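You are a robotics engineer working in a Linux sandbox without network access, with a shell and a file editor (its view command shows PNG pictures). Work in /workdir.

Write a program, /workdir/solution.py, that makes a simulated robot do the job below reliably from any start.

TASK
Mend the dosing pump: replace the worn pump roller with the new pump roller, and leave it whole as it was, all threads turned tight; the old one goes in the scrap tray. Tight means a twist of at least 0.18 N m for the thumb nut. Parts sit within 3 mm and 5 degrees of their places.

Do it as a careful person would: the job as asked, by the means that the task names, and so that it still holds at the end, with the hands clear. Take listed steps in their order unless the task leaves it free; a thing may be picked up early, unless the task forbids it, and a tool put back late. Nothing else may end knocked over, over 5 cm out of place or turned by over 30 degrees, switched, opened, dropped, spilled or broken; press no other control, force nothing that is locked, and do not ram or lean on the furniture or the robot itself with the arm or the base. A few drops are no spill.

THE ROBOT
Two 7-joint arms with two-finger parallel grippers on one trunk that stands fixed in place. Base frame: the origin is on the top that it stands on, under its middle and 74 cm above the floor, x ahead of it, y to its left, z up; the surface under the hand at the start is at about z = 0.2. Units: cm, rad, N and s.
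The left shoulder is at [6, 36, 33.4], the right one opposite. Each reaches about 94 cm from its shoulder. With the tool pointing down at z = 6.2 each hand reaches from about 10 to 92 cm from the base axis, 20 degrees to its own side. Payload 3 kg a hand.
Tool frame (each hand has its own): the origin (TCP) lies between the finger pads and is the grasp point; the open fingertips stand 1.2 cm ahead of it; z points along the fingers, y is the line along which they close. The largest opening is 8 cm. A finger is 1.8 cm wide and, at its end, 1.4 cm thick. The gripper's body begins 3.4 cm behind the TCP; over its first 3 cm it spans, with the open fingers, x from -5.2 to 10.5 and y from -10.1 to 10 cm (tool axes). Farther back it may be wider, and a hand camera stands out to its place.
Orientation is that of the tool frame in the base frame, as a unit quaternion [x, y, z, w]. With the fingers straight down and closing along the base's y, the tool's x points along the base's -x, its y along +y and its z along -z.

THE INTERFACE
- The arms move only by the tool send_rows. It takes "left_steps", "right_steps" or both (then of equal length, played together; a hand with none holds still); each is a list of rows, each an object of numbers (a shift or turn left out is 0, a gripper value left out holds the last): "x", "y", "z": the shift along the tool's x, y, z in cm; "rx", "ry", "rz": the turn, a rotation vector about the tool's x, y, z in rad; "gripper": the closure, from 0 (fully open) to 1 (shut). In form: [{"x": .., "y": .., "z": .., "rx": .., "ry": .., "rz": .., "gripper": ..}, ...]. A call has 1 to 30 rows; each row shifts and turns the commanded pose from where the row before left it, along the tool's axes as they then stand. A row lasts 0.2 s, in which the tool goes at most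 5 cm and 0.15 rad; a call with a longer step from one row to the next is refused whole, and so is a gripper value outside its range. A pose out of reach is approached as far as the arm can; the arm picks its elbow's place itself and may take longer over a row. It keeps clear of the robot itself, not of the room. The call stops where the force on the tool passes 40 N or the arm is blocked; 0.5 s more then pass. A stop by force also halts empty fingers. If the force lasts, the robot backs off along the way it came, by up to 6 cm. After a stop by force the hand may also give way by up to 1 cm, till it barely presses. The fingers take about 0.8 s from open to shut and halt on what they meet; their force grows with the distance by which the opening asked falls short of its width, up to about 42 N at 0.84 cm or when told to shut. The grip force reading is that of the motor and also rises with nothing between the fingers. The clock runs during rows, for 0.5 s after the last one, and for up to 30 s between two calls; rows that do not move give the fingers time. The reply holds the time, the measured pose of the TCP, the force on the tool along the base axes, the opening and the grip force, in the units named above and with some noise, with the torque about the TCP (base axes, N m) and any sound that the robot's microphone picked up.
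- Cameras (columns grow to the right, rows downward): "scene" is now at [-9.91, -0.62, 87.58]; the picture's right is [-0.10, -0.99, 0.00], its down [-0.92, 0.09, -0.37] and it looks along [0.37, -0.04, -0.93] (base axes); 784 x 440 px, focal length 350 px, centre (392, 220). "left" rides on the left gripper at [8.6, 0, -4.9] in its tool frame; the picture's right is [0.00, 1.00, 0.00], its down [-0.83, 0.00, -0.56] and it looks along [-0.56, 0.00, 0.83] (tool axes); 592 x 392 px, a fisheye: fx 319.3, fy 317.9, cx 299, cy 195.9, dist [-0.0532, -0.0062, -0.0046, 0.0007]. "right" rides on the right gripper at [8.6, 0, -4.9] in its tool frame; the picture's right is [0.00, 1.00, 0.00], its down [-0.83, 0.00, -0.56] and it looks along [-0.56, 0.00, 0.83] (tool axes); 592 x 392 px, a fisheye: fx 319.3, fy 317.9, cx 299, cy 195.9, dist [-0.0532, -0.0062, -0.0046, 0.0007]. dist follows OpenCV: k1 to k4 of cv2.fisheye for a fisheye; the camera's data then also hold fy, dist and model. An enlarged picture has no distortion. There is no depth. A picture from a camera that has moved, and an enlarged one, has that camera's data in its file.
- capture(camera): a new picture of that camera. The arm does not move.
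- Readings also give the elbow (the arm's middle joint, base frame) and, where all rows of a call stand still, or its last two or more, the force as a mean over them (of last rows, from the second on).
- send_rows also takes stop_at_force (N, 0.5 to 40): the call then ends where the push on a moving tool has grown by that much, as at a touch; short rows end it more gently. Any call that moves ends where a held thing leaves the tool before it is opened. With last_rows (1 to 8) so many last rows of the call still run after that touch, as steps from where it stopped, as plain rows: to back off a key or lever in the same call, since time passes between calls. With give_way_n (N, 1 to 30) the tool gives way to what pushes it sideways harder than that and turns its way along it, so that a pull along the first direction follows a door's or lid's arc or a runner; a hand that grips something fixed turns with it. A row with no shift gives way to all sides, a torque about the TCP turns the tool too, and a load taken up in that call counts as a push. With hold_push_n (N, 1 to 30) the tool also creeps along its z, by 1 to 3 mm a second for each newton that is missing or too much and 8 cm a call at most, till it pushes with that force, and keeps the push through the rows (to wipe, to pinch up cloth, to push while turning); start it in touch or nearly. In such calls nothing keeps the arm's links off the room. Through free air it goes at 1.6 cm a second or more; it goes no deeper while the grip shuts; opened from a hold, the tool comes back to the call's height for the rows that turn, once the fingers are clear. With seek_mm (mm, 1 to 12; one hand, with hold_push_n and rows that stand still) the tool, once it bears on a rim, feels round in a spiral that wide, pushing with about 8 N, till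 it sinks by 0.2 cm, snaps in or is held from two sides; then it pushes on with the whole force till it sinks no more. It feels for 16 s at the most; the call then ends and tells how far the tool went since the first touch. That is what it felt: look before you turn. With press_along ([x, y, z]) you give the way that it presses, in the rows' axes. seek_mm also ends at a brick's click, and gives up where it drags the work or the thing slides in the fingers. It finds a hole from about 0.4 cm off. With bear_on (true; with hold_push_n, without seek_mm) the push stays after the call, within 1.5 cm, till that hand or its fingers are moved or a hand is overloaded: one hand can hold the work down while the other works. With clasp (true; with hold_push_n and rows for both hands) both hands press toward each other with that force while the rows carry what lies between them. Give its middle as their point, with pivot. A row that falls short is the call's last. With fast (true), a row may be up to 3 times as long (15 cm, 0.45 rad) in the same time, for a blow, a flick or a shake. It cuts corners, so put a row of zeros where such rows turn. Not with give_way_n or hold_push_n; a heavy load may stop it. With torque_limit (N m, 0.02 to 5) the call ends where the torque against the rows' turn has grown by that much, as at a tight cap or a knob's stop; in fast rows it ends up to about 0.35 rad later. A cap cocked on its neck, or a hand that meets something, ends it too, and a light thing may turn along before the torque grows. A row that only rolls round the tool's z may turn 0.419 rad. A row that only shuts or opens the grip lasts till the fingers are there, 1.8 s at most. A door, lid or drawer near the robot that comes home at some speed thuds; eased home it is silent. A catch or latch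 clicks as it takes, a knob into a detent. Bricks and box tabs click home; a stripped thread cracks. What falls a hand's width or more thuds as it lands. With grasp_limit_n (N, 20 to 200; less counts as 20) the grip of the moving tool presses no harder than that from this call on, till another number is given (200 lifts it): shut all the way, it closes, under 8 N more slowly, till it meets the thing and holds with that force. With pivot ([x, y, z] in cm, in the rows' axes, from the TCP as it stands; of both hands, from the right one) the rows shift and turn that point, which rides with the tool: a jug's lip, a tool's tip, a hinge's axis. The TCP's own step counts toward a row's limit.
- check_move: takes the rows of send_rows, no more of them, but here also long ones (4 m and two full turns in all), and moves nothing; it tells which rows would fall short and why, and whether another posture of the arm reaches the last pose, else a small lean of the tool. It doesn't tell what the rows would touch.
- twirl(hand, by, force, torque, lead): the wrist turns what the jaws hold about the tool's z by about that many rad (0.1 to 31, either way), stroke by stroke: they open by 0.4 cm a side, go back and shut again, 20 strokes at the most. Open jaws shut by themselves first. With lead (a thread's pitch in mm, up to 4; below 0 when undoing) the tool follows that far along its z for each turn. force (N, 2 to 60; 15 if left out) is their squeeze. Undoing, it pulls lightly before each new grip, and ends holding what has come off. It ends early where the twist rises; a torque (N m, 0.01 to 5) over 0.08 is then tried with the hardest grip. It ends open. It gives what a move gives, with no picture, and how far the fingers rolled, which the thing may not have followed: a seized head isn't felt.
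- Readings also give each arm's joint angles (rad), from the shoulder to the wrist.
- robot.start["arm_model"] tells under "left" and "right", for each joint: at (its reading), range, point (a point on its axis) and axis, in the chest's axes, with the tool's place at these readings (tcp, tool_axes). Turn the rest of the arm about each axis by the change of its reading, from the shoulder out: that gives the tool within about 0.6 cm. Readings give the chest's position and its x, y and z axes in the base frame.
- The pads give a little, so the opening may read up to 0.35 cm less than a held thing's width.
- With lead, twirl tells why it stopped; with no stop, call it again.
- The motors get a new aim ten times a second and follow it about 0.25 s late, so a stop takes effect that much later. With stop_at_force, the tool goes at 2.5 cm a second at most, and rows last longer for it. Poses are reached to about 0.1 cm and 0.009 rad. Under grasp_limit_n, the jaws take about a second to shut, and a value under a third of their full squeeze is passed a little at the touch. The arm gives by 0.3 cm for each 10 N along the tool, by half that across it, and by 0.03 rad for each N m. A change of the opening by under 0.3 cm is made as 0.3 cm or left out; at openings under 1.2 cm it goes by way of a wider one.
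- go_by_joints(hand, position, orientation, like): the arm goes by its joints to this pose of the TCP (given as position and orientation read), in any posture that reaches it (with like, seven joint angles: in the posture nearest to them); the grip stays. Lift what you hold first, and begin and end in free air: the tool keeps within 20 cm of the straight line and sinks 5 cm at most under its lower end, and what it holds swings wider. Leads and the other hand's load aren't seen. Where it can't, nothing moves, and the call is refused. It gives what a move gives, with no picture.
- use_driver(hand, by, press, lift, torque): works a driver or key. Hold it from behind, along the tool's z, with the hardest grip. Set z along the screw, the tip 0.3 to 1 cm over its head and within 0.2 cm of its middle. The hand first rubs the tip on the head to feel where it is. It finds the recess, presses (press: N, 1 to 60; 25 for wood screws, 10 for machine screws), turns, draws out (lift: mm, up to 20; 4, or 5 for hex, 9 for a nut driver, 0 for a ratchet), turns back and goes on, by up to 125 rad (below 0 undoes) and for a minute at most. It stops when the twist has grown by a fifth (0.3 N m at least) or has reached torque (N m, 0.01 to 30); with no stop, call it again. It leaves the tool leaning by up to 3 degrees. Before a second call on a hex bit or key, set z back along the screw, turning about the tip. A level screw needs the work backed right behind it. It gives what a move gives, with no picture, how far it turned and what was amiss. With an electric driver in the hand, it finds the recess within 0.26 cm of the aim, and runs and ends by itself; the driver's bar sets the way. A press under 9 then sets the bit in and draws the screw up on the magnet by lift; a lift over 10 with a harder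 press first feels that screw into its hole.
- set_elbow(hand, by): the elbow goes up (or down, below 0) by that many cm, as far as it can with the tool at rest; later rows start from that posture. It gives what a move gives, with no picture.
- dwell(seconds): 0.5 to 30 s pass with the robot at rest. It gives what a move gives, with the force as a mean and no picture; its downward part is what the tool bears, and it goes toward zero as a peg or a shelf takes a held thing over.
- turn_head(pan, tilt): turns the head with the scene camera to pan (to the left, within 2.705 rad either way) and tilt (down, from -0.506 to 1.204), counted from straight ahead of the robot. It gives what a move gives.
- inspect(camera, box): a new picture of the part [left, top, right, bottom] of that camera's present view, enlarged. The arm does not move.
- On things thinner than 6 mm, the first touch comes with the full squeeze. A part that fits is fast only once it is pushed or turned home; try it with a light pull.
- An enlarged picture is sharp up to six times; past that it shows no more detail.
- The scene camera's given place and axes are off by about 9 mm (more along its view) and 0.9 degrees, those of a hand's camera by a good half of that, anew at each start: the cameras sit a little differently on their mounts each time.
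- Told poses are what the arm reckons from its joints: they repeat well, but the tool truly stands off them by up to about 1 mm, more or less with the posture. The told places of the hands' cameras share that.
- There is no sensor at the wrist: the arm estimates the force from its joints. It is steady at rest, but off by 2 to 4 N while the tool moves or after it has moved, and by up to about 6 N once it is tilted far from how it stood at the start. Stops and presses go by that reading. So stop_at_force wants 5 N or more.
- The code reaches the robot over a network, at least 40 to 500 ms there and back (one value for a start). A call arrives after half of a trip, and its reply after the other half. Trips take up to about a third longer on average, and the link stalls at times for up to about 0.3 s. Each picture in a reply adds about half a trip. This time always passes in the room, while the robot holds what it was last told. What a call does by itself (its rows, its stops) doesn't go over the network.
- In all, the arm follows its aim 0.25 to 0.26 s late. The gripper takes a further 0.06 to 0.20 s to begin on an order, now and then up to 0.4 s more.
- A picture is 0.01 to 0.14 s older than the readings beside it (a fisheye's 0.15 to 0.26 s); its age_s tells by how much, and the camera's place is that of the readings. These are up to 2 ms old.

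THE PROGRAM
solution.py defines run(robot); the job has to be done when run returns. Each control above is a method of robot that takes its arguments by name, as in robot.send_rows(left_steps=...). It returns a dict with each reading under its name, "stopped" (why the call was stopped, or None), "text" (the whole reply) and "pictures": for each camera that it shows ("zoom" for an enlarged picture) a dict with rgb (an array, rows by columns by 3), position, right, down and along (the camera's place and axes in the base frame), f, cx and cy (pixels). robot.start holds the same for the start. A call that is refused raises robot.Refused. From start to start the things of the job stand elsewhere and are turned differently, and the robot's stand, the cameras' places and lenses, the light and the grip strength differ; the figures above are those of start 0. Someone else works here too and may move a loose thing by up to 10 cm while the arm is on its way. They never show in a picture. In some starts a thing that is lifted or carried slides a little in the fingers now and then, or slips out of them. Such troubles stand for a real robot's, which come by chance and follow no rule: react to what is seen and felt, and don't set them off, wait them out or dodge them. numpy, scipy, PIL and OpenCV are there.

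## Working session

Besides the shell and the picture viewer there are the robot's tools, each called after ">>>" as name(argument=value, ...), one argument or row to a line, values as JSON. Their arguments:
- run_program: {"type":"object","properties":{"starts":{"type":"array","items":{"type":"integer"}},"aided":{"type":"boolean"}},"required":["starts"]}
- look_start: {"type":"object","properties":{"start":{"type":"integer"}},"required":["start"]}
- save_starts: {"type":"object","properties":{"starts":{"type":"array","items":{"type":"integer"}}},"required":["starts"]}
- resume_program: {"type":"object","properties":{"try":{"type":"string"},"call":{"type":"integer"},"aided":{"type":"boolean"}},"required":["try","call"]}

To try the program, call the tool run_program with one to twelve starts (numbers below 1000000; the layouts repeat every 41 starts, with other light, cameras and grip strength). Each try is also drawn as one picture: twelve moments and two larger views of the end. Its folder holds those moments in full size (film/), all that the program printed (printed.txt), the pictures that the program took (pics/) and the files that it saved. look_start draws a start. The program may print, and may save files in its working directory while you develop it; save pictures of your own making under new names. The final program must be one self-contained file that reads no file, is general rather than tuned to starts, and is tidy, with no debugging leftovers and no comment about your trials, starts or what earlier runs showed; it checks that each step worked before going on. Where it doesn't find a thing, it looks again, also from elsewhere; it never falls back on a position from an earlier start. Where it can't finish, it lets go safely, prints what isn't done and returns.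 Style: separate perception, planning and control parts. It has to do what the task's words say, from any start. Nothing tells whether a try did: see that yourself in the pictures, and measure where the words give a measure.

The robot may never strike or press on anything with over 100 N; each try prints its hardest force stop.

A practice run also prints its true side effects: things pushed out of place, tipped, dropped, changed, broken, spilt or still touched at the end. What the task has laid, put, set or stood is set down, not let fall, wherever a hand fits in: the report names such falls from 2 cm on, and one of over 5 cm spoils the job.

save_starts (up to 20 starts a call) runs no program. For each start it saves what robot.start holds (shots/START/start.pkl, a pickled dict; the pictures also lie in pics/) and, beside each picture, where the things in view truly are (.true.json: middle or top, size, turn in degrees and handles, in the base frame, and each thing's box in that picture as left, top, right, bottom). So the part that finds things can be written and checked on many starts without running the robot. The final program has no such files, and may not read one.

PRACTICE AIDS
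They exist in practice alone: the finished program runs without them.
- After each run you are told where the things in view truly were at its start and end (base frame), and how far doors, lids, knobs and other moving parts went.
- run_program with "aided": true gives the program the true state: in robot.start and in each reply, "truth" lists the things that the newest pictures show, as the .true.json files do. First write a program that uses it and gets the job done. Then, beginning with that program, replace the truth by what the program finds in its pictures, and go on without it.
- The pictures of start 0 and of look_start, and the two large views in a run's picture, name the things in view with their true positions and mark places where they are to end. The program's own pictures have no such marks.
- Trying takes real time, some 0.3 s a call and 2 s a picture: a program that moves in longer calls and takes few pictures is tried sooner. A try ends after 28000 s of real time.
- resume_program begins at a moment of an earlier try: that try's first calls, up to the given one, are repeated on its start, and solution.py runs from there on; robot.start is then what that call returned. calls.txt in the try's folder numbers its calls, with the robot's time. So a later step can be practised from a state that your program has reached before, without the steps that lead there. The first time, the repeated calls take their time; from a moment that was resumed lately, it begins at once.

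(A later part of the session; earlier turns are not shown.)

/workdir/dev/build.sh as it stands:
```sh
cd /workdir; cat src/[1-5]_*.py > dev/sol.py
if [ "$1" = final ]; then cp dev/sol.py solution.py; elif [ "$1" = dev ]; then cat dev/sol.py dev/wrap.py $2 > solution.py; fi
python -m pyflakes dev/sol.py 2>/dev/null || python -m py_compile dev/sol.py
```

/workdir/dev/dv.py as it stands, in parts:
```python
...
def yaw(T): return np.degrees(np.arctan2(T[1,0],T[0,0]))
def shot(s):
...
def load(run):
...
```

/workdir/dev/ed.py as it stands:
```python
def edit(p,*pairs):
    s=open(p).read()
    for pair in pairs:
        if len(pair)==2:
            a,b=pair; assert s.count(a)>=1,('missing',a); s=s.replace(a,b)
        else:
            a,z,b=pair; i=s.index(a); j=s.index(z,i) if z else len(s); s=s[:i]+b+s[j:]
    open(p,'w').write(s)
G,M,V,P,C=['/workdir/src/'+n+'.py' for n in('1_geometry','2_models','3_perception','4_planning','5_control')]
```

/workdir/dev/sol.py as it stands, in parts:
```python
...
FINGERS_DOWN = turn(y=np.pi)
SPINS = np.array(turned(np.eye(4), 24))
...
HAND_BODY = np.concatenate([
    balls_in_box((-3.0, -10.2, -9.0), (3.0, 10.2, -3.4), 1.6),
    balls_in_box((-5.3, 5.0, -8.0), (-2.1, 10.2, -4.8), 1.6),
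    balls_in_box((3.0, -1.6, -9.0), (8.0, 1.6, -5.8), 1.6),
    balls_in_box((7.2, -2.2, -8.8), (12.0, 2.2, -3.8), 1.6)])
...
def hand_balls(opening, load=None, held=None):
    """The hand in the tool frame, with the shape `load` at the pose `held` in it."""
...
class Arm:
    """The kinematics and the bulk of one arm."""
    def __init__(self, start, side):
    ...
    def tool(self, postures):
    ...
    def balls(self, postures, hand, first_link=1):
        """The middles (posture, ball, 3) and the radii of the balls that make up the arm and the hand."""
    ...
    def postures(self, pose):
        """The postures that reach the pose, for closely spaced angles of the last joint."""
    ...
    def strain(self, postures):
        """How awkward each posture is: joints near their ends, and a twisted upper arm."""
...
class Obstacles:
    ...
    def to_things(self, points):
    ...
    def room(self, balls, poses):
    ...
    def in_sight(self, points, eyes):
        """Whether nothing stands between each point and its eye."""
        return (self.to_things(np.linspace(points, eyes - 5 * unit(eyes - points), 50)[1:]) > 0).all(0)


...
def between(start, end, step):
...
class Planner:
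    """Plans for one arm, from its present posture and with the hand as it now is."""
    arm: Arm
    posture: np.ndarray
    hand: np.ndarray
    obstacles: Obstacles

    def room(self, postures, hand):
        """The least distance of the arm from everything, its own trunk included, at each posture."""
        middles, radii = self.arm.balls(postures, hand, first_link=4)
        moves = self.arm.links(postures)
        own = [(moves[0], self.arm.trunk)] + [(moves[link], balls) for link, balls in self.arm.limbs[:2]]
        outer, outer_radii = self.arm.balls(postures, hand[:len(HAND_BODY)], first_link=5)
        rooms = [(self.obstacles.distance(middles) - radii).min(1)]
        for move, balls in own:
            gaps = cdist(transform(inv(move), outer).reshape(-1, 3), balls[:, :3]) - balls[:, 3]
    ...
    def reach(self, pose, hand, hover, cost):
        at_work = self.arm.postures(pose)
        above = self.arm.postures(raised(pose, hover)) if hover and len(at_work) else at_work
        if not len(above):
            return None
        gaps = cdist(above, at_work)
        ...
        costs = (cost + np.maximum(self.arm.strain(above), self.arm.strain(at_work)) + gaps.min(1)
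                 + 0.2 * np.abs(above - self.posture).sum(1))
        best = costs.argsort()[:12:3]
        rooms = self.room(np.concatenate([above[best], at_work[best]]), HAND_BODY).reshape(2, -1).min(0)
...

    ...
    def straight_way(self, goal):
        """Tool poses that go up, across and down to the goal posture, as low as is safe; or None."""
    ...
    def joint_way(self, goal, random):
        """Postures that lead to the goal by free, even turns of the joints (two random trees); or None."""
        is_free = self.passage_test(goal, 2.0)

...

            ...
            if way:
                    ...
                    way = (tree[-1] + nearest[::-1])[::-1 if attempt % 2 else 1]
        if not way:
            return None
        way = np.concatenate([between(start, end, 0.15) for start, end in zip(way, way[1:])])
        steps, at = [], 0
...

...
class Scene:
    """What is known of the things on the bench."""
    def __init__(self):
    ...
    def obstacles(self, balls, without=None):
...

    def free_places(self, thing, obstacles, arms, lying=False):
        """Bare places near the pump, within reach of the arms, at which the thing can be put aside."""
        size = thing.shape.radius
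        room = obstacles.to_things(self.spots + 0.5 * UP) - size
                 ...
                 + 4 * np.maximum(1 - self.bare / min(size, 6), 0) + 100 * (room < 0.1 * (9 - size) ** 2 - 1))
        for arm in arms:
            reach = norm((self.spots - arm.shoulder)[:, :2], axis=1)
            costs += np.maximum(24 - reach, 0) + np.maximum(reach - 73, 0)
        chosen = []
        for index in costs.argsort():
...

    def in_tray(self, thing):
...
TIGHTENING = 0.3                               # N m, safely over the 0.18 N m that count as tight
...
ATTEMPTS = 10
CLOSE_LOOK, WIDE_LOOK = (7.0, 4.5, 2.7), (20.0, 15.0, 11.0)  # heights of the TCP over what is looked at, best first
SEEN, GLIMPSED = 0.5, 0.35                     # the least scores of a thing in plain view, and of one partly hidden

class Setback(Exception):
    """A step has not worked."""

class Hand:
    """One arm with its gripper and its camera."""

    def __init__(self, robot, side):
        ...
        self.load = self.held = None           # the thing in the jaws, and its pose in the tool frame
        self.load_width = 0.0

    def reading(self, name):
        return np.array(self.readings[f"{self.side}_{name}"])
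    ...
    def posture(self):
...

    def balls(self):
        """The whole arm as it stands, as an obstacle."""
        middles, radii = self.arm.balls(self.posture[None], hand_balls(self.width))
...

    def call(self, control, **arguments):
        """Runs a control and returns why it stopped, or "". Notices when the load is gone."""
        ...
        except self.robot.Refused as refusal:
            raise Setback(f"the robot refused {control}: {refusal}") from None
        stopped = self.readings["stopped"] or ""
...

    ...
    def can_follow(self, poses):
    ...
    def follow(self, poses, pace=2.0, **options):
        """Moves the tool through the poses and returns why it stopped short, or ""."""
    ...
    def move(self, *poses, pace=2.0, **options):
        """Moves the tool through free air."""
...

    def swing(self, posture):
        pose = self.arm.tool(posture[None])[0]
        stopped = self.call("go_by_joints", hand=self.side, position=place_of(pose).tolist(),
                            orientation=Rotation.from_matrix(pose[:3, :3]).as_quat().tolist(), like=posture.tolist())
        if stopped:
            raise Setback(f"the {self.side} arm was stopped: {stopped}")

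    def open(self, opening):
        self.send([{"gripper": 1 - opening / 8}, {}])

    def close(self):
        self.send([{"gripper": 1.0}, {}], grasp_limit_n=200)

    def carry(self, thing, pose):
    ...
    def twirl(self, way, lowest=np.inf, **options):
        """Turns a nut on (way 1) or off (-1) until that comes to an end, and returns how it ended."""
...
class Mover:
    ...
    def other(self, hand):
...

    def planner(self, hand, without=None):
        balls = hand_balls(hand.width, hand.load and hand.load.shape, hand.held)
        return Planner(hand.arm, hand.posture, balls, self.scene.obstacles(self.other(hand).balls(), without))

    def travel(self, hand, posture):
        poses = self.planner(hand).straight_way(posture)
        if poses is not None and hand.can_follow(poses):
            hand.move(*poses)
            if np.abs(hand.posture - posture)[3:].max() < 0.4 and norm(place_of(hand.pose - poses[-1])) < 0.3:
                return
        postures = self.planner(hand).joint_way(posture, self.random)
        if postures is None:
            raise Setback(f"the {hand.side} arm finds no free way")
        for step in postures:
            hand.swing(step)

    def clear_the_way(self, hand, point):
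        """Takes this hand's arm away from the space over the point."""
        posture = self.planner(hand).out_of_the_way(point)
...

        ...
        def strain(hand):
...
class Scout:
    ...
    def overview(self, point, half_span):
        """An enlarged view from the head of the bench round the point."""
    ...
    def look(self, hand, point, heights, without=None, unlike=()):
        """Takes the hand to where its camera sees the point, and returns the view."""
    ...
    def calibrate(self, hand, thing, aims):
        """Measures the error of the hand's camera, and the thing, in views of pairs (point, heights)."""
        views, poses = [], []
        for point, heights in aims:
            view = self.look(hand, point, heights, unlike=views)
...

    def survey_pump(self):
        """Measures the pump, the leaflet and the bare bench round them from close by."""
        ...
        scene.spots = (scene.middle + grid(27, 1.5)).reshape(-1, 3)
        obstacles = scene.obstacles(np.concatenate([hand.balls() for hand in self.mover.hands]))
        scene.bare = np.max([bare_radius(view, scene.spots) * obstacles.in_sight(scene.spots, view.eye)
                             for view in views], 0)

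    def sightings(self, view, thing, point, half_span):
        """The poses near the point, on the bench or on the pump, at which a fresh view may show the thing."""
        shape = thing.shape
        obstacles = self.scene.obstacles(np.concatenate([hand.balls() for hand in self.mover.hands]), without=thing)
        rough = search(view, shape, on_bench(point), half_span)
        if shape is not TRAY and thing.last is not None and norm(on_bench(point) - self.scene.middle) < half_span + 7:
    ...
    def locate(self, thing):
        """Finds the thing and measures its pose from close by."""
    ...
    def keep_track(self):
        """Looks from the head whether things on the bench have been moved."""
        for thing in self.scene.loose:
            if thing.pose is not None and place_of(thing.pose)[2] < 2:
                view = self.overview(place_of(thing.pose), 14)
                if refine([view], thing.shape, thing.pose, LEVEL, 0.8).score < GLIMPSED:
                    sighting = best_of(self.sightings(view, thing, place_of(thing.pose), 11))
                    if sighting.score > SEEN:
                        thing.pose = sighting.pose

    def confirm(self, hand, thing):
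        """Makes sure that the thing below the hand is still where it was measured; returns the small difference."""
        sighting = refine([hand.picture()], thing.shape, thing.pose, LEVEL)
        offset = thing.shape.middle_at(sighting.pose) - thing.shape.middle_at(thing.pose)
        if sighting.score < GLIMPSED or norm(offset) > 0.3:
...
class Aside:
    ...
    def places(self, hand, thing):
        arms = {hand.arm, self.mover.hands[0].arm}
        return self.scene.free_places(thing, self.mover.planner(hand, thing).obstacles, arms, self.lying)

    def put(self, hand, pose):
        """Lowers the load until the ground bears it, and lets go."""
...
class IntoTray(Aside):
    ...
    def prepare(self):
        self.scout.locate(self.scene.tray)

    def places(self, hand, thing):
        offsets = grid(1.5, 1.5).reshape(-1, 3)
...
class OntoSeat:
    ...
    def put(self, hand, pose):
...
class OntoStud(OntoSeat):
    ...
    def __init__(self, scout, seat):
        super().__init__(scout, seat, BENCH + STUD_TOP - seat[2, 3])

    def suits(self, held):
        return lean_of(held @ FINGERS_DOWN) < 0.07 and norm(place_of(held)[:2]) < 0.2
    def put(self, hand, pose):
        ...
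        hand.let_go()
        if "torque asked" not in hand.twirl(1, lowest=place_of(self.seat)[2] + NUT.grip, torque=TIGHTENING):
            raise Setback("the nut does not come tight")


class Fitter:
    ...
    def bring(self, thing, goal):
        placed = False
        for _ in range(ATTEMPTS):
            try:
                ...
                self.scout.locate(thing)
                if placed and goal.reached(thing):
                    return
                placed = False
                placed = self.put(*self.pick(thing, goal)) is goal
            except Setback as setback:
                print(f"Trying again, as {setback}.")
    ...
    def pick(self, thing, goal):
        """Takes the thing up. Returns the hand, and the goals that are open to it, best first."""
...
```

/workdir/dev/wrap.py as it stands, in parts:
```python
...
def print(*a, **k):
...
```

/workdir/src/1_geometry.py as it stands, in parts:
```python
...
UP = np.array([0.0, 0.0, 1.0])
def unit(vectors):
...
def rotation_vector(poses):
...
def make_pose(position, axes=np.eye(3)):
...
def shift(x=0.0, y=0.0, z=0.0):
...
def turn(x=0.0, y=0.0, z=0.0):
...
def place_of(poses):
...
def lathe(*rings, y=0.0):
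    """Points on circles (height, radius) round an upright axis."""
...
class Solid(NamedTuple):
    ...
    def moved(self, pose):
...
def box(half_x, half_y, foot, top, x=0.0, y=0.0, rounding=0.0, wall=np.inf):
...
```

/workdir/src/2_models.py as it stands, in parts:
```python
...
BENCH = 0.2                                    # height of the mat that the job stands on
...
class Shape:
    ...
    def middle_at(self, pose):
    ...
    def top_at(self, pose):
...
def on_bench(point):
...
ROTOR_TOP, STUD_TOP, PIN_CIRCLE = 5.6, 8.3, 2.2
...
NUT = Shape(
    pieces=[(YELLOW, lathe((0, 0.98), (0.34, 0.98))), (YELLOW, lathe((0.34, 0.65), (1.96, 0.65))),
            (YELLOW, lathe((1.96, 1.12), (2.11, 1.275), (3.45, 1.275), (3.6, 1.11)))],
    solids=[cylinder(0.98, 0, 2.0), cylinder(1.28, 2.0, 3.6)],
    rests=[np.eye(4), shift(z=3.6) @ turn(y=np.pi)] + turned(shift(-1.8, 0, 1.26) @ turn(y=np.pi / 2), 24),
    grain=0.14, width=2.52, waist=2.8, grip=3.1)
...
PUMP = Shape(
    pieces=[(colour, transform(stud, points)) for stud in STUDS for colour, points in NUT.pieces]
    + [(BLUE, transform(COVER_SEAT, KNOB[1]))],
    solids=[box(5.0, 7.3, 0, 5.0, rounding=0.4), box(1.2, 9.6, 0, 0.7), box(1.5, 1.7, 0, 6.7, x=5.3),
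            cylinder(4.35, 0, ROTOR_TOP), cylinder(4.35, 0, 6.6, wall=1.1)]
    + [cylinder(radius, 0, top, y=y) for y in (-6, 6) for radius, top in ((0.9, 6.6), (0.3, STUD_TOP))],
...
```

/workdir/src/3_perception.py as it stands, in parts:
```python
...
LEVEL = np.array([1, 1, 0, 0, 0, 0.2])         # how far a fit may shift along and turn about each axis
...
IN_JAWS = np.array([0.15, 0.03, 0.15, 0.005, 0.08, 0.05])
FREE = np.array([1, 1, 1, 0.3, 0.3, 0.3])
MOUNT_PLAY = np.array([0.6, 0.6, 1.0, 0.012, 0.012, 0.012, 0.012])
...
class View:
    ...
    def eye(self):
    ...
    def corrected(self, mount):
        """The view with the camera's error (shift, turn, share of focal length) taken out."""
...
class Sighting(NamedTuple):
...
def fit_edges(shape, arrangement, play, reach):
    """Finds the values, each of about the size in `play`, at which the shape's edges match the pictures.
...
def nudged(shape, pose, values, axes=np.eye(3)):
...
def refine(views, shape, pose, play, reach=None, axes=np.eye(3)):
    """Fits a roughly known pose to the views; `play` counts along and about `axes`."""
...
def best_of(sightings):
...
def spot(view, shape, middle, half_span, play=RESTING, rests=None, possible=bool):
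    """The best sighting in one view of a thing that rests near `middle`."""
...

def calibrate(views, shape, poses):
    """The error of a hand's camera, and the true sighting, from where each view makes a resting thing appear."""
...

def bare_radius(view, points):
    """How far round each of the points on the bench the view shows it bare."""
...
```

View /workdir/dev/a.png

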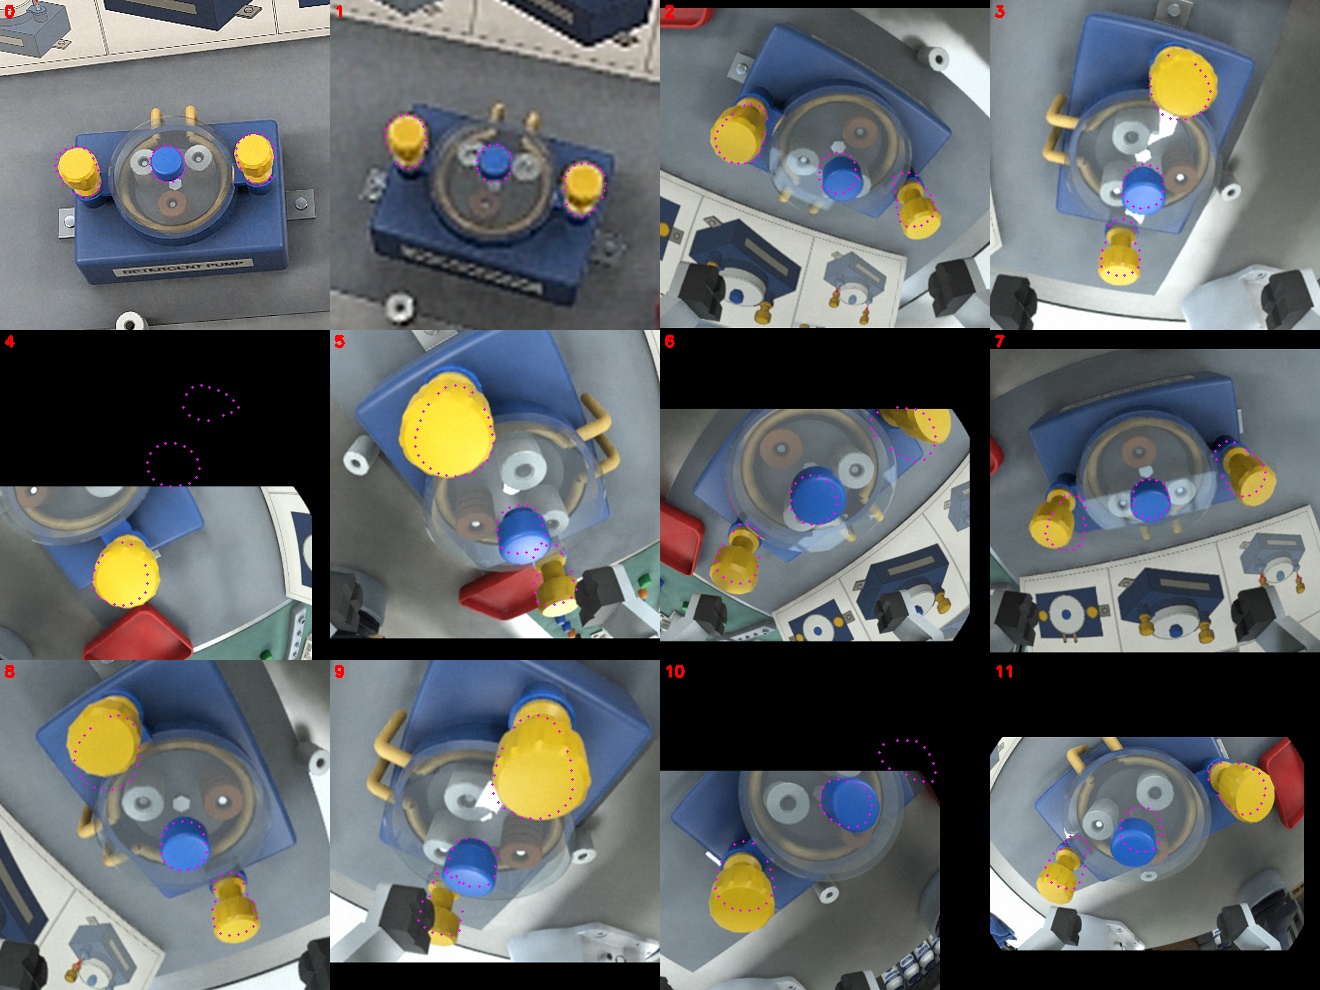

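```bash
cd /workdir/dev && python - <<'E'
from ed import *
edit(V,('def calibrate(','def bare_radius','''def calibrate(views, shape, pose):
    """The error of a hand's camera and the true sighting, from views of a thing that rests near the pose."""
    foot = on_bench(place_of(pose))
    system, offsets = [0.01 * np.eye(5)], [np.zeros(5)]
    for view in views:
        score, appears = best_of(spot(view, shape, foot + rise * UP, 4, SHIFTED, [make_pose(-foot) @ pose])
                                 for rise in (-1.5, 0, 1.5))
        if appears is not None:
            system.append(score ** 4 * np.hstack([-view.pose[:3, :3], np.eye(3, 2)]))
            offsets.append(score ** 4 * (shape.middle_at(appears) - shape.middle_at(pose)))
    rough = np.linalg.lstsq(np.concatenate(system), np.concatenate(offsets), rcond=None)[0]
    mount, pose = np.append(rough[:3], np.zeros(4)), shift(*rough[3:]) @ pose

    def arrangement(values):
        return [(view.corrected(mount + values[:7]), nudged(shape, pose, values[7:])) for view in views]

    values, score = fit_edges(shape, arrangement, np.append(MOUNT_PLAY, LEVEL), 0.7)
    return mount + values[:7], Sighting(score, nudged(shape, pose, values[7:]))


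'''),('FREE = np.array','SHIFTED = np.array([2, 2, 2, 0, 0, 0.03])\nFREE = np.array'))
edit(C,('        views, poses = [], []\n        for point, heights in aims','    def survey_pump','''        views = []
        for point, heights in aims:
            views.append(self.look(hand, point, heights, unlike=views))
        mount, sighting = calibrate(views, thing.shape, thing.pose)
        if sighting.score < SEEN:
            raise Setback(f"the views of the {thing.name} do not agree")
        hand.mount, thing.pose = mount, sighting.pose
        return [view.corrected(mount) for view in views]

'''))
E
cd ..; sh dev/build.sh; cat > dev/t6.py <<'E'
from dv import *
L=load('008'); rng=np.random.default_rng(0)
P0=make_pose([26.17,9.46,0.2])@turn(z=-0.02)
for idx in (range(2,7),range(7,12)):
    vs=[view(L[i],True) for i in idx]
    for k in range(5):
        m=np.r_[rng.normal(0,[.5,.5,1.2]),rng.normal(0,.008,3),0]*(k>0)+[0,0,1.3*(k>0),0,0,0,0]
        t=time.time(); mount,s=calibrate([v.corrected(m) for v in vs],PUMP,P0)
        print(m[:3],(mount+m)*[1,1,1,100,100,100,100],round(s.score,2),place_of(s.pose),round(yaw(s.pose),2),round(time.time()-t,1))
E
python dev/t6.py
cat > dev/t7.py <<'E'
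from dv import *
d,T=shot(0)
R=Arm(d,'right'); Lf=Arm(d,'left'); print(R.low,R.high)
sc=Scene(); sc.pump.pose=make_pose([26,10.5,.2]); sc.leaflet.pose=make_pose([39.86,9.46,.2]); sc.tray.pose=make_pose([19.4,-8.1,.2])
m,r=Lf.balls(np.array([[-0.43,-0.42,-0.28,2.25,-0.11,1.3,-0.7]]),hand_balls(8)); ob=sc.obstacles(np.concatenate([Lf.trunk,np.column_stack([m[0],r])]),sc.tray)
pl=Planner(R,np.array([1.15,0.21,0.08,2.39,-0.03,0.54,-1.36]),hand_balls(8),ob)
for sp in SPINS[::3]:
    pose=make_pose([19.4,-8.1,9.3])@sp@FINGERS_DOWN
    q=R.postures(pose); q=q[np.abs(q[:,4])<1.5]
    if not len(q): print('none'); continue
    i=R.strain(q).argmin(); print(q[i],R.strain(q)[i].round(2),pl.room(q[i:i+1],HAND_BODY), pl.reach(pose,pl.hand,0,0)[::2])
E
python dev/t7.py
```

```text
[0. 0. 0.] [-0.26 -0.29  1.4  -0.25  0.02  0.47  0.02] 0.72 [26.   10.56  0.2 ] 0.05 1.0
[0.65 0.47 0.46] [-0.25 -0.31  1.4  -0.34 -0.04  0.46 -0.02] 0.72 [26.   10.56  0.2 ] 0.04 1.0
[-1.16 -0.11 -0.2 ] [-0.25 -0.3   1.4  -0.29 -0.07  0.41 -0.02] 0.72 [26.   10.56  0.2 ] 0.05 1.0
[0.21 0.52 1.15] [-0.25 -0.27  1.43 -0.13 -0.09  0.43 -0.12] 0.72 [26.   10.56  0.2 ] 0.03 1.0
[0.45 0.05 0.41] [-0.25 -0.3   1.41 -0.32 -0.03  0.51 -0.02] 0.72 [26.   10.56  0.2 ] 0.02 1.0
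[0. 0. 0.] [-0.25 -0.3   1.32 -0.28 -0.11  0.72  0.29] 0.85 [25.99 10.54  0.2 ] -0.12 1.1
[-0.33 -0.06  2.24] [-0.24 -0.3   1.34 -0.14 -0.24  0.75  0.16] 0.85 [25.98 10.54  0.2 ] -0.14 1.0
[0.67 0.39 1.62] [-0.28 -0.3   1.31 -0.46  0.09  0.88  0.33] 0.85 [26.   10.54  0.2 ] -0.16 1.1
[0.9  0.66 1.73] [-0.26 -0.32  1.3  -0.51 -0.07  0.83  0.4 ] 0.85 [26.   10.54  0.2 ] -0.15 1.1
[-0.64  0.2   1.82] [-0.23 -0.29  1.34 -0.14 -0.27  0.61  0.14] 0.85 [25.98 10.54  0.2 ] -0.1 0.9
[-2.86 -1.73 -2.86  0.1  -2.86 -0.58 -3.65] [2.86 1.73 2.86 3.04 2.86 3.12 2.08]
[-0.12 -1.    1.65  2.87  1.47  1.01  0.2 ] 1.7 [-2.97] (np.float64(3.0381481222421947), array([ 0.36,  0.39,  0.94,  2.51,  2.44, -0.49, -1.25]))
[-0.77  0.95  1.5   2.87 -1.45  0.96  1.25] 1.63 [-0.5] (np.float64(5.387090264100123), array([ 0.54, -0.1 ,  0.67,  3.  ,  0.27,  0.24,  0.15]))
[-0.76  0.85  1.51  2.87 -1.4   0.86  0.45] 1.65 [-0.69] (np.float64(4.758210769330471), array([ 0.38, -0.12,  0.85,  2.99,  0.37,  0.24, -0.7 ]))
[-0.76  0.77  1.51  2.88 -1.36  0.8  -0.35] 1.68 [-0.85] (np.float64(5.2266881536300644), array([ 0.6 , -0.1 ,  0.6 ,  3.  ,  0.24,  0.23, -1.4 ]))Traceback (most recent call last):
  File "/workdir/dev/t7.py", line 11, in <module>
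    i=R.strain(q).argmin(); print(q[i],R.strain(q)[i].round(2),pl.room(q[i:i+1],HAND_BODY), pl.reach(pose,pl.hand,0,0)[::2])
                                                                                            ~~~~~~~~~~~~~~~~~~~~~~~~~~^^^^^
TypeError: 'NoneType' object is not subscriptable
```

```bash
cd /workdir; grep -n "SHIFTED" src/*.py; sed -n '/def calibrate(self/,/def survey_pump/p' src/5_control.py; python dev/summ.py 2>&1 | head -40
```

```text
src/3_perception.py:9:SHIFTED = np.array([2, 2, 2, 0, 0, 0.03])
src/3_perception.py:255:        score, appears = best_of(spot(view, shape, foot + rise * UP, 4, SHIFTED, [make_pose(-foot) @ pose])
    def calibrate(self, hand, thing, aims):
        """Measures the error of the hand's camera, and the thing, in views of pairs (point, heights)."""
        views = []
        for point, heights in aims:
            views.append(self.look(hand, point, heights, unlike=views))
        mount, sighting = calibrate(views, thing.shape, thing.pose)
        if sighting.score < SEEN:
            raise Setback(f"the views of the {thing.name} do not agree")
        hand.mount, thing.pose = mount, sighting.pose
        return [view.corrected(mount) for view in views]

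    def survey_pump(self):
0 pump ([26.0, 10.5, 8.6], -90.0) worn [-2.2  0. ] new ([17.1, 14.5, 1.3], 10, [-8.9, 4.0]) tray [19.6, -8.2, 0.6] leaf ([23.3, -0.5], -87.0)
1 pump ([31.0, 15.5, 8.6], -90.0) worn [-2.2  0. ] new ([24.2, 32.2, 1.3], 0, [-6.8, 16.7]) tray [28.6, -1.5, 0.6] leaf ([21.8, 2.2], -98.0)
2 pump ([31.0, 15.5, 8.6], -90.0) worn [-2.2  0. ] new ([29.8, 37.4, 1.3], 0, [-1.2, 21.9]) tray [12.3, 18.1, 0.4] leaf ([23.0, 9.9], -96.0)
3 pump ([31.0, 10.5, 8.6], -90.0) worn [-2.2  0. ] new ([17.6, 21.2, 1.1], 0, [-13.4, 10.7]) tray [33.1, -9.8, 0.6] leaf ([26.6, 7.9], -89.0)
4 pump ([31.0, 45.5, 8.6], -90.0) worn [-2.2  0. ] new ([19.1, 62.6, 1.1], 0, [-11.9, 17.1]) tray [28.3, 26.5, 0.6] leaf ([23.5, 3.6], -90.0)
5 pump ([53.4, -44.9, 8.6], -45.0) worn [-2.2  0.1] new ([53.7, -31.0, 1.3], 0, [10.0, 9.6]) tray [32.5, -44.7, 0.5] leaf ([25.9, 5.2], -42.0)
6 pump ([31.0, 15.5, 8.6], -90.0) worn [-2.2  0. ] new ([39.5, 9.4, 1.3], 0, [8.5, -6.1]) tray [28.2, -3.9, 0.6] leaf ([28.1, 4.9], -94.0)
7 pump ([26.0, 10.5, 8.6], -90.0) worn [-2.2  0. ] new ([30.1, -1.3, 1.3], 0, [4.1, -11.8]) tray [20.0, -9.1, 0.6] leaf ([26.5, -0.1], -86.0)
8 pump ([26.0, 10.5, 8.6], -90.0) worn [-2.2  0. ] new ([12.2, 19.7, 1.1], 0, [-13.8, 9.2]) tray [21.3, -5.9, 0.6] leaf ([25.3, 3.6], -97.0)
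9 pump ([31.0, 10.5, 8.6], -90.0) worn [-2.2  0. ] new ([40.8, 23.2, 1.3], 0, [9.8, 12.7]) tray [31.4, -11.9, 0.6] leaf ([24.2, 5.7], -91.0)
10 pump ([26.0, 10.5, 8.6], -90.0) worn [-2.2  0. ] new ([35.4, 4.8, 1.3], 0, [9.4, -5.7]) tray [22.1, -8.4, 0.6] leaf ([26.6, 1.3], -98.0)
11 pump ([21.0, 10.5, 8.6], -90.0) worn [-2.2  0. ] new ([15.9, 25.4, 1.3], 0, [-5.1, 14.9]) tray [20.8, -6.9, 0.6] leaf ([21.4, 5.1], -91.0)
12 pump ([31.0, 15.5, 8.6], -90.0) worn [-2.2  0. ] new ([29.1, 36.8, 1.3], 0, [-1.9, 21.3]) tray [29.2, -1.0, 0.6] leaf ([26.5, 2.8], -91.0)
13 pump ([26.0, 10.5, 8.6], -90.0) worn [-2.2  0. ] new ([15.8, 24.8, 1.1], 0, [-10.2, 14.3]) tray [25.5, -9.6, 0.6] leaf []
14 pump ([31.0, 15.5, 8.6], -90.0) worn [-2.2  0. ] new ([26.6, 35.8, 1.3], 0, [-4.4, 20.3]) tray [35.2, -6.7, 0.6] leaf ([27.2, 2.0], -87.0)
15 pump ([31.0, 20.5, 8.6], -90.0) worn [-2.2  0. ] new ([13.3, 17.1, 1.1], 0, [-17.7, -3.4]) tray [37.4, 3.3, 0.6] leaf ([28.4, 9.5], -92.0)
16 pump ([26.0, 10.5, 8.6], -90.0) worn [-2.2  0. ] new ([15.6, 2.2, 1.1], 0, [-10.4, -8.3]) tray [23.5, -7.8, 0.6] leaf ([22.4, 0.8], -72.0)
17 pump ([26.0, 10.5, 8.6], -90.0) worn [-2.2  0. ] new ([13.3, 24.4, 1.1], 0, [-12.7, 13.9]) tray [30.8, -8.8, 0.6] leaf ([27.9, 6.8], -88.0)
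18 pump ([26.0, 10.5, 8.6], -90.0) worn [-2.2  0. ] new ([14.2, 12.3, 1.1], 0, [-11.8, 1.8]) tray [16.5, -2.1, 0.6] leaf ([20.8, 8.0], -85.0)
19 pump ([26.0, 10.5, 8.6], -90.0) worn [-2.2  0. ] new ([34.6, 30.3, 1.3], 0, [8.6, 19.8]) tray [22.6, -6.8, 0.6] leaf ([26.6, -2.8], -89.0)
20 pump ([26.0, 10.5, 8.6], -90.0) worn [-2.2  0. ] new ([42.0, 29.1, 1.3], 0, [16.0, 18.6]) tray [14.9, -2.5, 0.5] leaf ([29.3, 5.1], -92.0)
21 pump ([26.0, 10.5, 8.6], -90.0) worn [-2.2  0. ] new ([18.8, 21.7, 1.3], 0, [-7.2, 11.2]) tray [16.6, -6.8, 0.6] leaf ([22.8, 2.1], -78.0)
22 pump ([31.0, 10.5, 8.6], -90.0) worn [-2.2  0. ] new ([21.4, 20.9, 1.1], 0, [-9.6, 10.4]) tray [22.8, -9.5, 0.6] leaf ([21.5, 2.1], -76.0)
23 pump ([31.0, 35.5, 8.6], -90.0) worn [-2.2  0. ] new ([17.8, 60.9, 1.1], 0, [-13.2, 25.4]) tray [21.9, 19.0, 0.6] leaf ([24.8, 9.3], -90.0)
24 pump ([26.0, 10.5, 8.6], -90.0) worn [-2.2  0. ] new ([17.3, 16.2, 1.3], 12, [-8.7, 5.7]) tray [25.2, -8.0, 0.6] leaf ([19.5, -1.6], -85.0)
25 pump ([31.0, 10.5, 8.6], -90.0) worn [-2.2  0. ] new ([27.8, 21.6, 1.3], 0, [-3.2, 11.1]) tray [31.0, -10.4, 0.6] leaf ([24.1, 2.0], -104.0)
26 pump ([26.0, 10.5, 8.6], -90.0) worn [-2.2  0. ] new ([13.4, 23.3, 1.1], 0, [-12.6, 12.8]) tray [17.0, -7.5, 0.6] leaf ([22.1, 5.7], -76.0)
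27 pump ([31.0, 35.5, 8.6], -90.0) worn [-2.2  0. ] new ([21.4, 53.3, 1.1], 0, [-9.6, 17.8]) tray [31.9, 19.9, 0.6] leaf ([27.8, -1.0], -88.0)
28 pump ([31.0, 35.5, 8.6], -90.0) worn [-2.2  0. ] new ([24.0, 56.2, 1.3], 0, [-7.0, 20.7]) tray [34.9, 18.0, 0.6] leaf ([25.9, -1.8], -94.0)
29 pump ([31.0, 15.5, 8.6], -90.0) worn [-2.2  0. ] new ([31.0, 31.7, 1.3], 0, [0.0, 16.2]) tray [19.4, 3.3, 0.5] leaf ([18.4, 5.5], -92.0)
```

```bash
cd /workdir/dev && python - <<'E'
from ed import *
edit(M,('box(1.2, 9.6, 0, 0.7)','box(1.5, 9.8, -1, 0.7)'))
edit(P,('''        return (self.to_things(np.linspace(points, eyes - 5 * unit(eyes - points), 50)[1:]) > 0).all(0)
''','''        ways = unit(eyes - points)
        return (self.to_things(np.linspace(points + ways, eyes - 5 * ways, 50)) > 0).all(0)
'''),
('''    hand: np.ndarray
    obstacles: Obstacles
''','''    hand: np.ndarray
    obstacles: Obstacles
    missed: np.ndarray                         # postures that the arm has failed to get to
'''),
('''                 + 0.2 * np.abs(above - self.posture).sum(1))
''','''                 + 0.2 * np.abs(above - self.posture).sum(1) + 2 * (cdist(above, self.missed) < 0.7).sum(1))
'''),
('''    def free_places(self, thing, obstacles, arms, lying=False):
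        """Bare places near the pump, within reach of the arms, at which the thing can be put aside."""
''','''    def free_places(self, thing, obstacles, arms, lying=False):
        """Bare places near the pump, off the arms' bases and in reach of the first arm, to put the thing aside."""
'''),
('''        for arm in arms:
            reach = norm((self.spots - arm.shoulder)[:, :2], axis=1)
            costs += np.maximum(24 - reach, 0) + np.maximum(reach - 73, 0)
''','''        reaches = cdist([arm.shoulder[:2] for arm in arms], self.spots[:, :2])
        costs += 0.5 * np.maximum(26 - reaches.min(0), 0) + np.maximum(reaches[0] - 73, 0)
'''))
edit(C,('''        self.load_width = 0.0
''','''        self.load_width = 0.0
        self.missed = np.zeros((0, 7))         # postures that it has failed to get to
'''),
('''        return Planner(hand.arm, hand.posture, balls, self.scene.obstacles(self.other(hand).balls(), without))
''','''        obstacles = self.scene.obstacles(self.other(hand).balls(), without)
        return Planner(hand.arm, hand.posture, balls, obstacles, hand.missed)
'''),
('    def swing(self, posture):','    def open(','''    def swing(self, posture):
        """Goes to a nearby posture by the joints, or by rows along the same way if that is refused."""
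        poses = self.arm.tool(between(self.posture, posture, 0.1))
        try:
            stopped = self.call("go_by_joints", hand=self.side, position=place_of(poses[-1]).tolist(),
                                orientation=Rotation.from_matrix(poses[-1, :3, :3]).as_quat().tolist(),
                                like=posture.tolist())
        except Refusal:
            stopped = self.follow(poses) if self.can_follow(poses) else "it finds no way"
        if stopped:
            raise Setback(f"the {self.side} arm was stopped: {stopped}")

'''),
('''            raise Setback(f"the robot refused {control}: {refusal}") from None''','''            raise Refusal(f"the robot refused {control}: {refusal}") from None'''),
('''class Hand:
''','''class Refusal(Setback):
    """The robot has refused a call, and nothing has moved."""


class Hand:
'''),
('    def travel(self, hand, posture):','    def clear_the_way','''    def travel(self, hand, posture):
        """Takes the arm to the posture: in straight lines if they are free, else by its joints."""
        missed, hand.missed = hand.missed, np.vstack([hand.missed, posture])
        poses = self.planner(hand).straight_way(posture)
        if poses is not None and hand.can_follow(poses):
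            hand.move(*poses)
        if not hand.is_at(posture):
            for step in self.planner(hand).joint_way(posture, self.random):
                hand.swing(step)
        if not hand.is_at(posture):
            raise Setback(f"the {hand.side} arm finds no free way")
        hand.missed = missed

'''),
('''    def balls(self):
''','''    def is_at(self, posture):
        error = inv(self.arm.tool(posture[None])[0]) @ self.pose
        return (norm(place_of(error)) < 0.5 and norm(rotation_vector(error)) < 0.06
                and np.abs(self.posture - posture)[3:].max() < 0.4)

    def balls(self):
'''),
('''        obstacles = scene.obstacles(np.concatenate([hand.balls() for hand in self.mover.hands]))
''','''        obstacles = self.mover.obstacles()
'''),
('''        obstacles = self.scene.obstacles(np.concatenate([hand.balls() for hand in self.mover.hands]), without=thing)
''','''        obstacles = self.mover.obstacles(without=thing)
'''),
('''    def planner(self, hand, without=None):
''','''    def obstacles(self, without=None):
        return self.scene.obstacles(np.concatenate([hand.balls() for hand in self.hands]), without)

    def planner(self, hand, without=None):
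'''),
('''        for thing in self.scene.loose:
            if thing.pose is not None and place_of(thing.pose)[2] < 2:
''','    def confirm(','''        for thing in self.scene.loose:
            if thing.pose is None or place_of(thing.pose)[2] > 2 or thing is self.scene.worn_roller:
                continue
            rim = thing.shape.top_at(thing.pose) + lathe((0, 2))[::6]
            if self.mover.obstacles(without=thing).in_sight(rim, self.head_view.eye).all():
                view = self.overview(place_of(thing.pose), 14)
                if refine([view], thing.shape, thing.pose, LEVEL, 0.8).score < GLIMPSED:
                    sighting = best_of(self.sightings(view, thing, place_of(thing.pose), 11))
                    if sighting.score > PLAIN:
                        thing.pose = sighting.pose

'''),
('''SEEN, GLIMPSED = 0.5, 0.35                     # the least scores of a thing in plain view, and of one partly hidden''',
 '''PLAIN, SEEN, GLIMPSED = 0.65, 0.5, 0.35        # the least scores of a thing: beyond doubt, in view, partly hidden'''),
('''        arms = {hand.arm, self.mover.hands[0].arm}
''','''        arms = [each.arm for each in self.mover.hands]
'''),
('''        self.scout.locate(self.scene.tray)
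        return self.scene.in_tray(thing)
''','''        if self.scene.in_tray(thing):
            self.scout.locate(self.scene.tray)
        return self.scene.in_tray(thing)
'''),
('''        super().__init__(scout, seat, BENCH + STUD_TOP - seat[2, 3])
''','''        super().__init__(scout, seat, BENCH + STUD_TOP - seat[2, 3])
        self.tight = False
'''),
('''        if "torque asked" not in hand.twirl(1, lowest=place_of(self.seat)[2] + NUT.grip, torque=TIGHTENING):
            raise Setback("the nut does not come tight")
''','''        self.tight = "torque asked" in hand.twirl(1, lowest=place_of(self.seat)[2] + NUT.grip, torque=TIGHTENING)

    def reached(self, thing):
        return self.tight and super().reached(thing)
'''),
('''        placed = False
        for _ in range(ATTEMPTS):''','''        for _ in range(ATTEMPTS):'''),
('''                if placed and goal.reached(thing):
                    return
                placed = False
                placed = self.put(*self.pick(thing, goal)) is goal
''','''                if goal.reached(thing):
                    return
                self.put(*self.pick(thing, goal))
'''))
edit(P,('''        """Postures that lead to the goal by free, even turns of the joints (two random trees); or None."""''','''        """Postures that lead to the goal by free, even turns of the joints (two random trees), if any do."""'''),
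('''        if not way:
            return None
''','''        if not way:
            return []
'''))
E
cd ..; cat > dev/s.sh <<'E'
# summary of a run: sh dev/s.sh NNN
for d in /workdir/runs/$1_start*; do echo "== $(basename $d) $(tail -1 $d/out.txt | cut -d' ' -f1) done:$(grep -c 'SAY Done' $d/out.txt)"; grep -E "SAY (Try|Giv|Not)|Error|REFUSED" $d/out.txt | cut -c1-${2:-130} | head -${3:-8}; done
E
sh dev/build.sh dev
```

```text
(no output)
```

>>> run_program(
  starts=[0,3,28,5],
  aided=true,
)

```text
start 0: the program ran to its end; ended at 1013 s after 525 calls; force stops 0; side effects: none; picture: runs/009_start0/film.png
truly, at the start (base frame, cm): pump roller middle [17.1, 14.5, 1.3], turned 62.0 degrees; pump roller middle [27.1, 8.6, 6.9], turned -90.0 degrees; pump roller middle [27.1, 12.4, 6.9], turned -90.0 degrees; pump cover middle [26.0, 10.5, 8.6], turned -90.0 degrees; thumb nut middle [26.0, 16.5, 9.1], turned -90.0 degrees; thumb nut middle [26.0, 4.5, 9.1], turned -90.0 degrees; worn pump roller middle [23.8, 10.5, 6.9], turned -90.0 degrees; doser scrap top [19.6, -8.2, 0.6], turned -76.0 degrees; coffee cup middle [81.2, -3.9, 17.3], turned -20.0 degrees; dosing pump leaflet middle [49.3, 10.0, 13.5], turned -87.0 degrees; onion end middle [80.0, 14.1, 15.9], turned -70.0 degrees; saucer middle [79.0, -17.0, 14.9], turned -90.0 degrees; carrot end middle [85.9, 13.2, 15.8], turned -79.0 degrees; dinner plate middle [83.5, 16.5, 15.2], turned -50.0 degrees; cabbage stalk middle [83.0, 19.0, 16.0], turned -90.0 degrees; cutlery cup middle [78.0, -32.5, 20.3], turned -90.0 degrees
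truly, at the end (base frame, cm): pump roller middle [23.8, 10.5, 6.9], turned 63.0 degrees; pump roller middle [13.9, 10.4, 1.1], turned -71.0 degrees; pump roller middle [27.1, 12.4, 6.9], turned -90.0 degrees; pump cover middle [31.9, -5.9, 2.0], turned -120.0 degrees; thumb nut middle [23.8, 21.5, 1.4], turned -50.0 degrees; thumb nut middle [30.5, 28.5, 2.0], turned -150.0 degrees; worn pump roller middle [19.4, -8.1, 1.7], turned -95.0 degrees; doser scrap top [19.6, -8.2, 0.6], turned -76.0 degrees; scrap tray middle [19.6, -8.2, 1.3], turned -76.0 degrees
Done: look round.
Trying again, as the first thumb nut has slipped out of the fingers.
Done: take off the nuts.
Done: take off the cover.
Done: scrap the worn roller.
Trying again, as the right hand was stopped: stopped in row 4 (right hand): the force on the tool changed by as much as was asked; the commanded pose now lies on the row's line, as far along as the tool got.
Trying again, as the right hand was stopped: stopped in row 3 (right hand): the force on the tool changed by as much as was asked; the commanded pose now lies on the row's line, as far along as the tool got.
Trying again, as the right hand was stopped: stopped in row 3 (right hand): the force on the tool changed by as much as was asked; the commanded pose now lies on the row's line, as far along as the tool got.
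Trying again, as the right hand was stopped: stopped in row 4 (right hand): the force on the tool changed by as much as was asked; the commanded pose now lies on the row's line, as far along as the tool got.
Trying again, as the new roller does not go onto its seat.
Trying again, as the new roller does not go onto its seat.
Giving up, as the new roller could not be brought to its place.
Not done: fit the new roller, put the cover back, screw the nuts tight.

start 3: the program ran to its end; ended at 129 s after 98 calls; force stops 0; side effects: none; picture: runs/009_start3/film.png
truly, at the start (base frame, cm): pump roller middle [17.6, 21.2, 1.1], turned 18.0 degrees; pump roller middle [32.1, 8.6, 6.9], turned -90.0 degrees; pump roller middle [32.1, 12.4, 6.9], turned -90.0 degrees; pump cover middle [31.0, 10.5, 8.6], turned -90.0 degrees; thumb nut middle [31.0, 16.5, 9.1], turned -90.0 degrees; thumb nut middle [31.0, 4.5, 9.1], turned -90.0 degrees; worn pump roller middle [28.8, 10.5, 6.9], turned -90.0 degrees; doser scrap top [33.1, -9.8, 0.6], turned -58.0 degrees; coffee cup middle [86.2, -3.9, 17.3], turned -20.0 degrees; dosing pump leaflet middle [57.6, 18.4, 13.5], turned -89.0 degrees; onion end middle [85.0, 14.2, 15.9], turned -70.0 degrees; saucer middle [84.0, -17.0, 14.9], turned -90.0 degrees; dinner plate middle [88.5, 16.5, 15.2], turned -50.0 degrees; carrot end middle [90.9, 13.2, 15.8], turned -79.0 degrees; cabbage stalk middle [88.0, 19.0, 16.0], turned -90.0 degrees; cutlery cup middle [83.0, -32.5, 20.3], turned -90.0 degrees
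truly, at the end (base frame, cm): pump roller middle [17.6, 21.2, 1.1], turned 18.0 degrees; pump roller middle [32.1, 8.6, 6.9], turned -90.0 degrees; pump roller middle [32.1, 12.4, 6.9], turned -90.0 degrees; pump cover middle [31.0, 10.5, 8.6], turned -90.0 degrees; thumb nut middle [31.0, 16.5, 9.1], turned -90.0 degrees; thumb nut middle [31.0, 4.5, 9.1], turned -90.0 degrees; worn pump roller middle [28.8, 10.5, 6.9], turned -90.0 degrees; doser scrap top [33.1, -9.8, 0.6], turned -58.0 degrees
Trying again, as the right arm was stopped: it finds no way.
Trying again, as the right arm was stopped: it finds no way.
Giving up, as the right arm was stopped: it finds no way.
Not done: look round, take off the nuts, take off the cover, scrap the worn roller, fit the new roller, put the cover back, screw the nuts tight.

start 28: the program ran to its end; ended at 57 s after 38 calls; force stops 0; side effects: none; picture: runs/009_start28/film.png
truly, at the start (base frame, cm): pump roller middle [24.0, 56.2, 1.3], turned 125.0 degrees; pump roller middle [32.1, 33.6, 6.9], turned -90.0 degrees; pump roller middle [32.1, 37.4, 6.9], turned -90.0 degrees; pump cover middle [31.0, 35.5, 8.6], turned -90.0 degrees; thumb nut middle [31.0, 41.5, 9.1], turned -90.0 degrees; thumb nut middle [31.0, 29.5, 9.1], turned -90.0 degrees; worn pump roller middle [28.8, 35.5, 6.9], turned -90.0 degrees; doser scrap top [34.9, 18.0, 0.6], turned -102.0 degrees; cutlery cup middle [83.0, -7.5, 20.3], turned -90.0 degrees; saucer middle [84.0, 8.0, 14.9], turned -90.0 degrees; flushing cap middle [41.7, 2.0, 1.0], turned -90.0 degrees; wash arm middle [48.5, -6.2, 1.5], turned -90.0 degrees; dosing pump leaflet middle [56.9, 33.7, 13.5], turned -94.0 degrees; coffee cup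 middle [86.2, 21.1, 17.3], turned -20.0 degrees; drive jet middle [41.7, -3.5, 1.1], turned -90.0 degrees; wash jet middle [41.7, -9.0, 1.1], turned -90.0 degrees
truly, at the end (base frame, cm): pump roller middle [24.0, 56.2, 1.3], turned 125.0 degrees; pump roller middle [32.1, 33.6, 6.9], turned -90.0 degrees; pump roller middle [32.1, 37.4, 6.9], turned -90.0 degrees; pump cover middle [31.0, 35.5, 8.6], turned -90.0 degrees; thumb nut middle [31.0, 41.5, 9.1], turned -90.0 degrees; thumb nut middle [31.0, 29.5, 9.1], turned -90.0 degrees; worn pump roller middle [28.8, 35.5, 6.9], turned -90.0 degrees; doser scrap top [34.9, 18.0, 0.6], turned -102.0 degrees; dosing pump leaflet middle [56.9, 33.7, 13.5], turned -94.0 degrees
Trying again, as the left arm was stopped: it finds no way.
Trying again, as the left arm was stopped: it finds no way.
Giving up, as the left arm was stopped: it finds no way.
Not done: look round, take off the nuts, take off the cover, scrap the worn roller, fit the new roller, put the cover back, screw the nuts tight.

start 5: the program ran to its end; ended at 1231 s after 472 calls; force stops 0; side effects: none; picture: runs/009_start5/film.png
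truly, at the start (base frame, cm): pump roller middle [53.7, -31.0, 1.3], turned -52.0 degrees; pump roller middle [55.5, -45.4, 6.9], turned -45.0 degrees; pump roller middle [52.8, -42.8, 6.9], turned -45.0 degrees; pump cover middle [53.4, -44.9, 8.6], turned -45.0 degrees; thumb nut middle [49.2, -40.6, 9.1], turned -45.0 degrees; thumb nut middle [57.6, -49.1, 9.1], turned -45.0 degrees; worn pump roller middle [51.8, -46.4, 6.9], turned -45.0 degrees; doser scrap top [32.5, -44.7, 0.5], turned -57.0 degrees; scrap tray middle [32.5, -44.7, 1.2], turned -57.0 degrees; dosing pump leaflet middle [68.0, -22.9, 13.5], turned -42.0 degrees; cabbage stalk middle [87.6, 1.4, 16.0], turned -45.0 degrees; onion end middle [89.0, -4.1, 15.9], turned -25.0 degrees; dinner plate middle [89.8, 0.0, 15.2], turned -5.0 degrees; peg rack middle [71.4, 35.4, 19.0], turned -45.0 degrees
truly, at the end (base frame, cm): pump roller middle [51.9, -46.4, 6.9], turned 127.0 degrees; pump roller middle [55.5, -45.4, 6.9], turned -45.0 degrees; pump roller middle [52.8, -42.8, 6.9], turned -45.0 degrees; pump cover middle [53.3, -44.9, 8.6], turned -45.0 degrees; thumb nut middle [49.2, -40.6, 9.1], turned -37.0 degrees; thumb nut middle [57.6, -49.1, 9.1], turned -44.0 degrees; worn pump roller middle [32.4, -44.5, 1.6], turned 172.0 degrees; doser scrap top [32.5, -44.7, 0.5], turned -57.0 degrees; scrap tray middle [32.5, -44.7, 1.2], turned -57.0 degrees
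Done: look round.
Done: take off the nuts.
Done: take off the cover.
Done: scrap the worn roller.
Trying again, as the right hand was stopped: stopped in row 4 (right hand): the force on the tool changed by as much as was asked; the commanded pose now lies on the row's line, as far along as the tool got.
Done: fit the new roller.
Done: put the cover back.
Done: screw the nuts tight.
```

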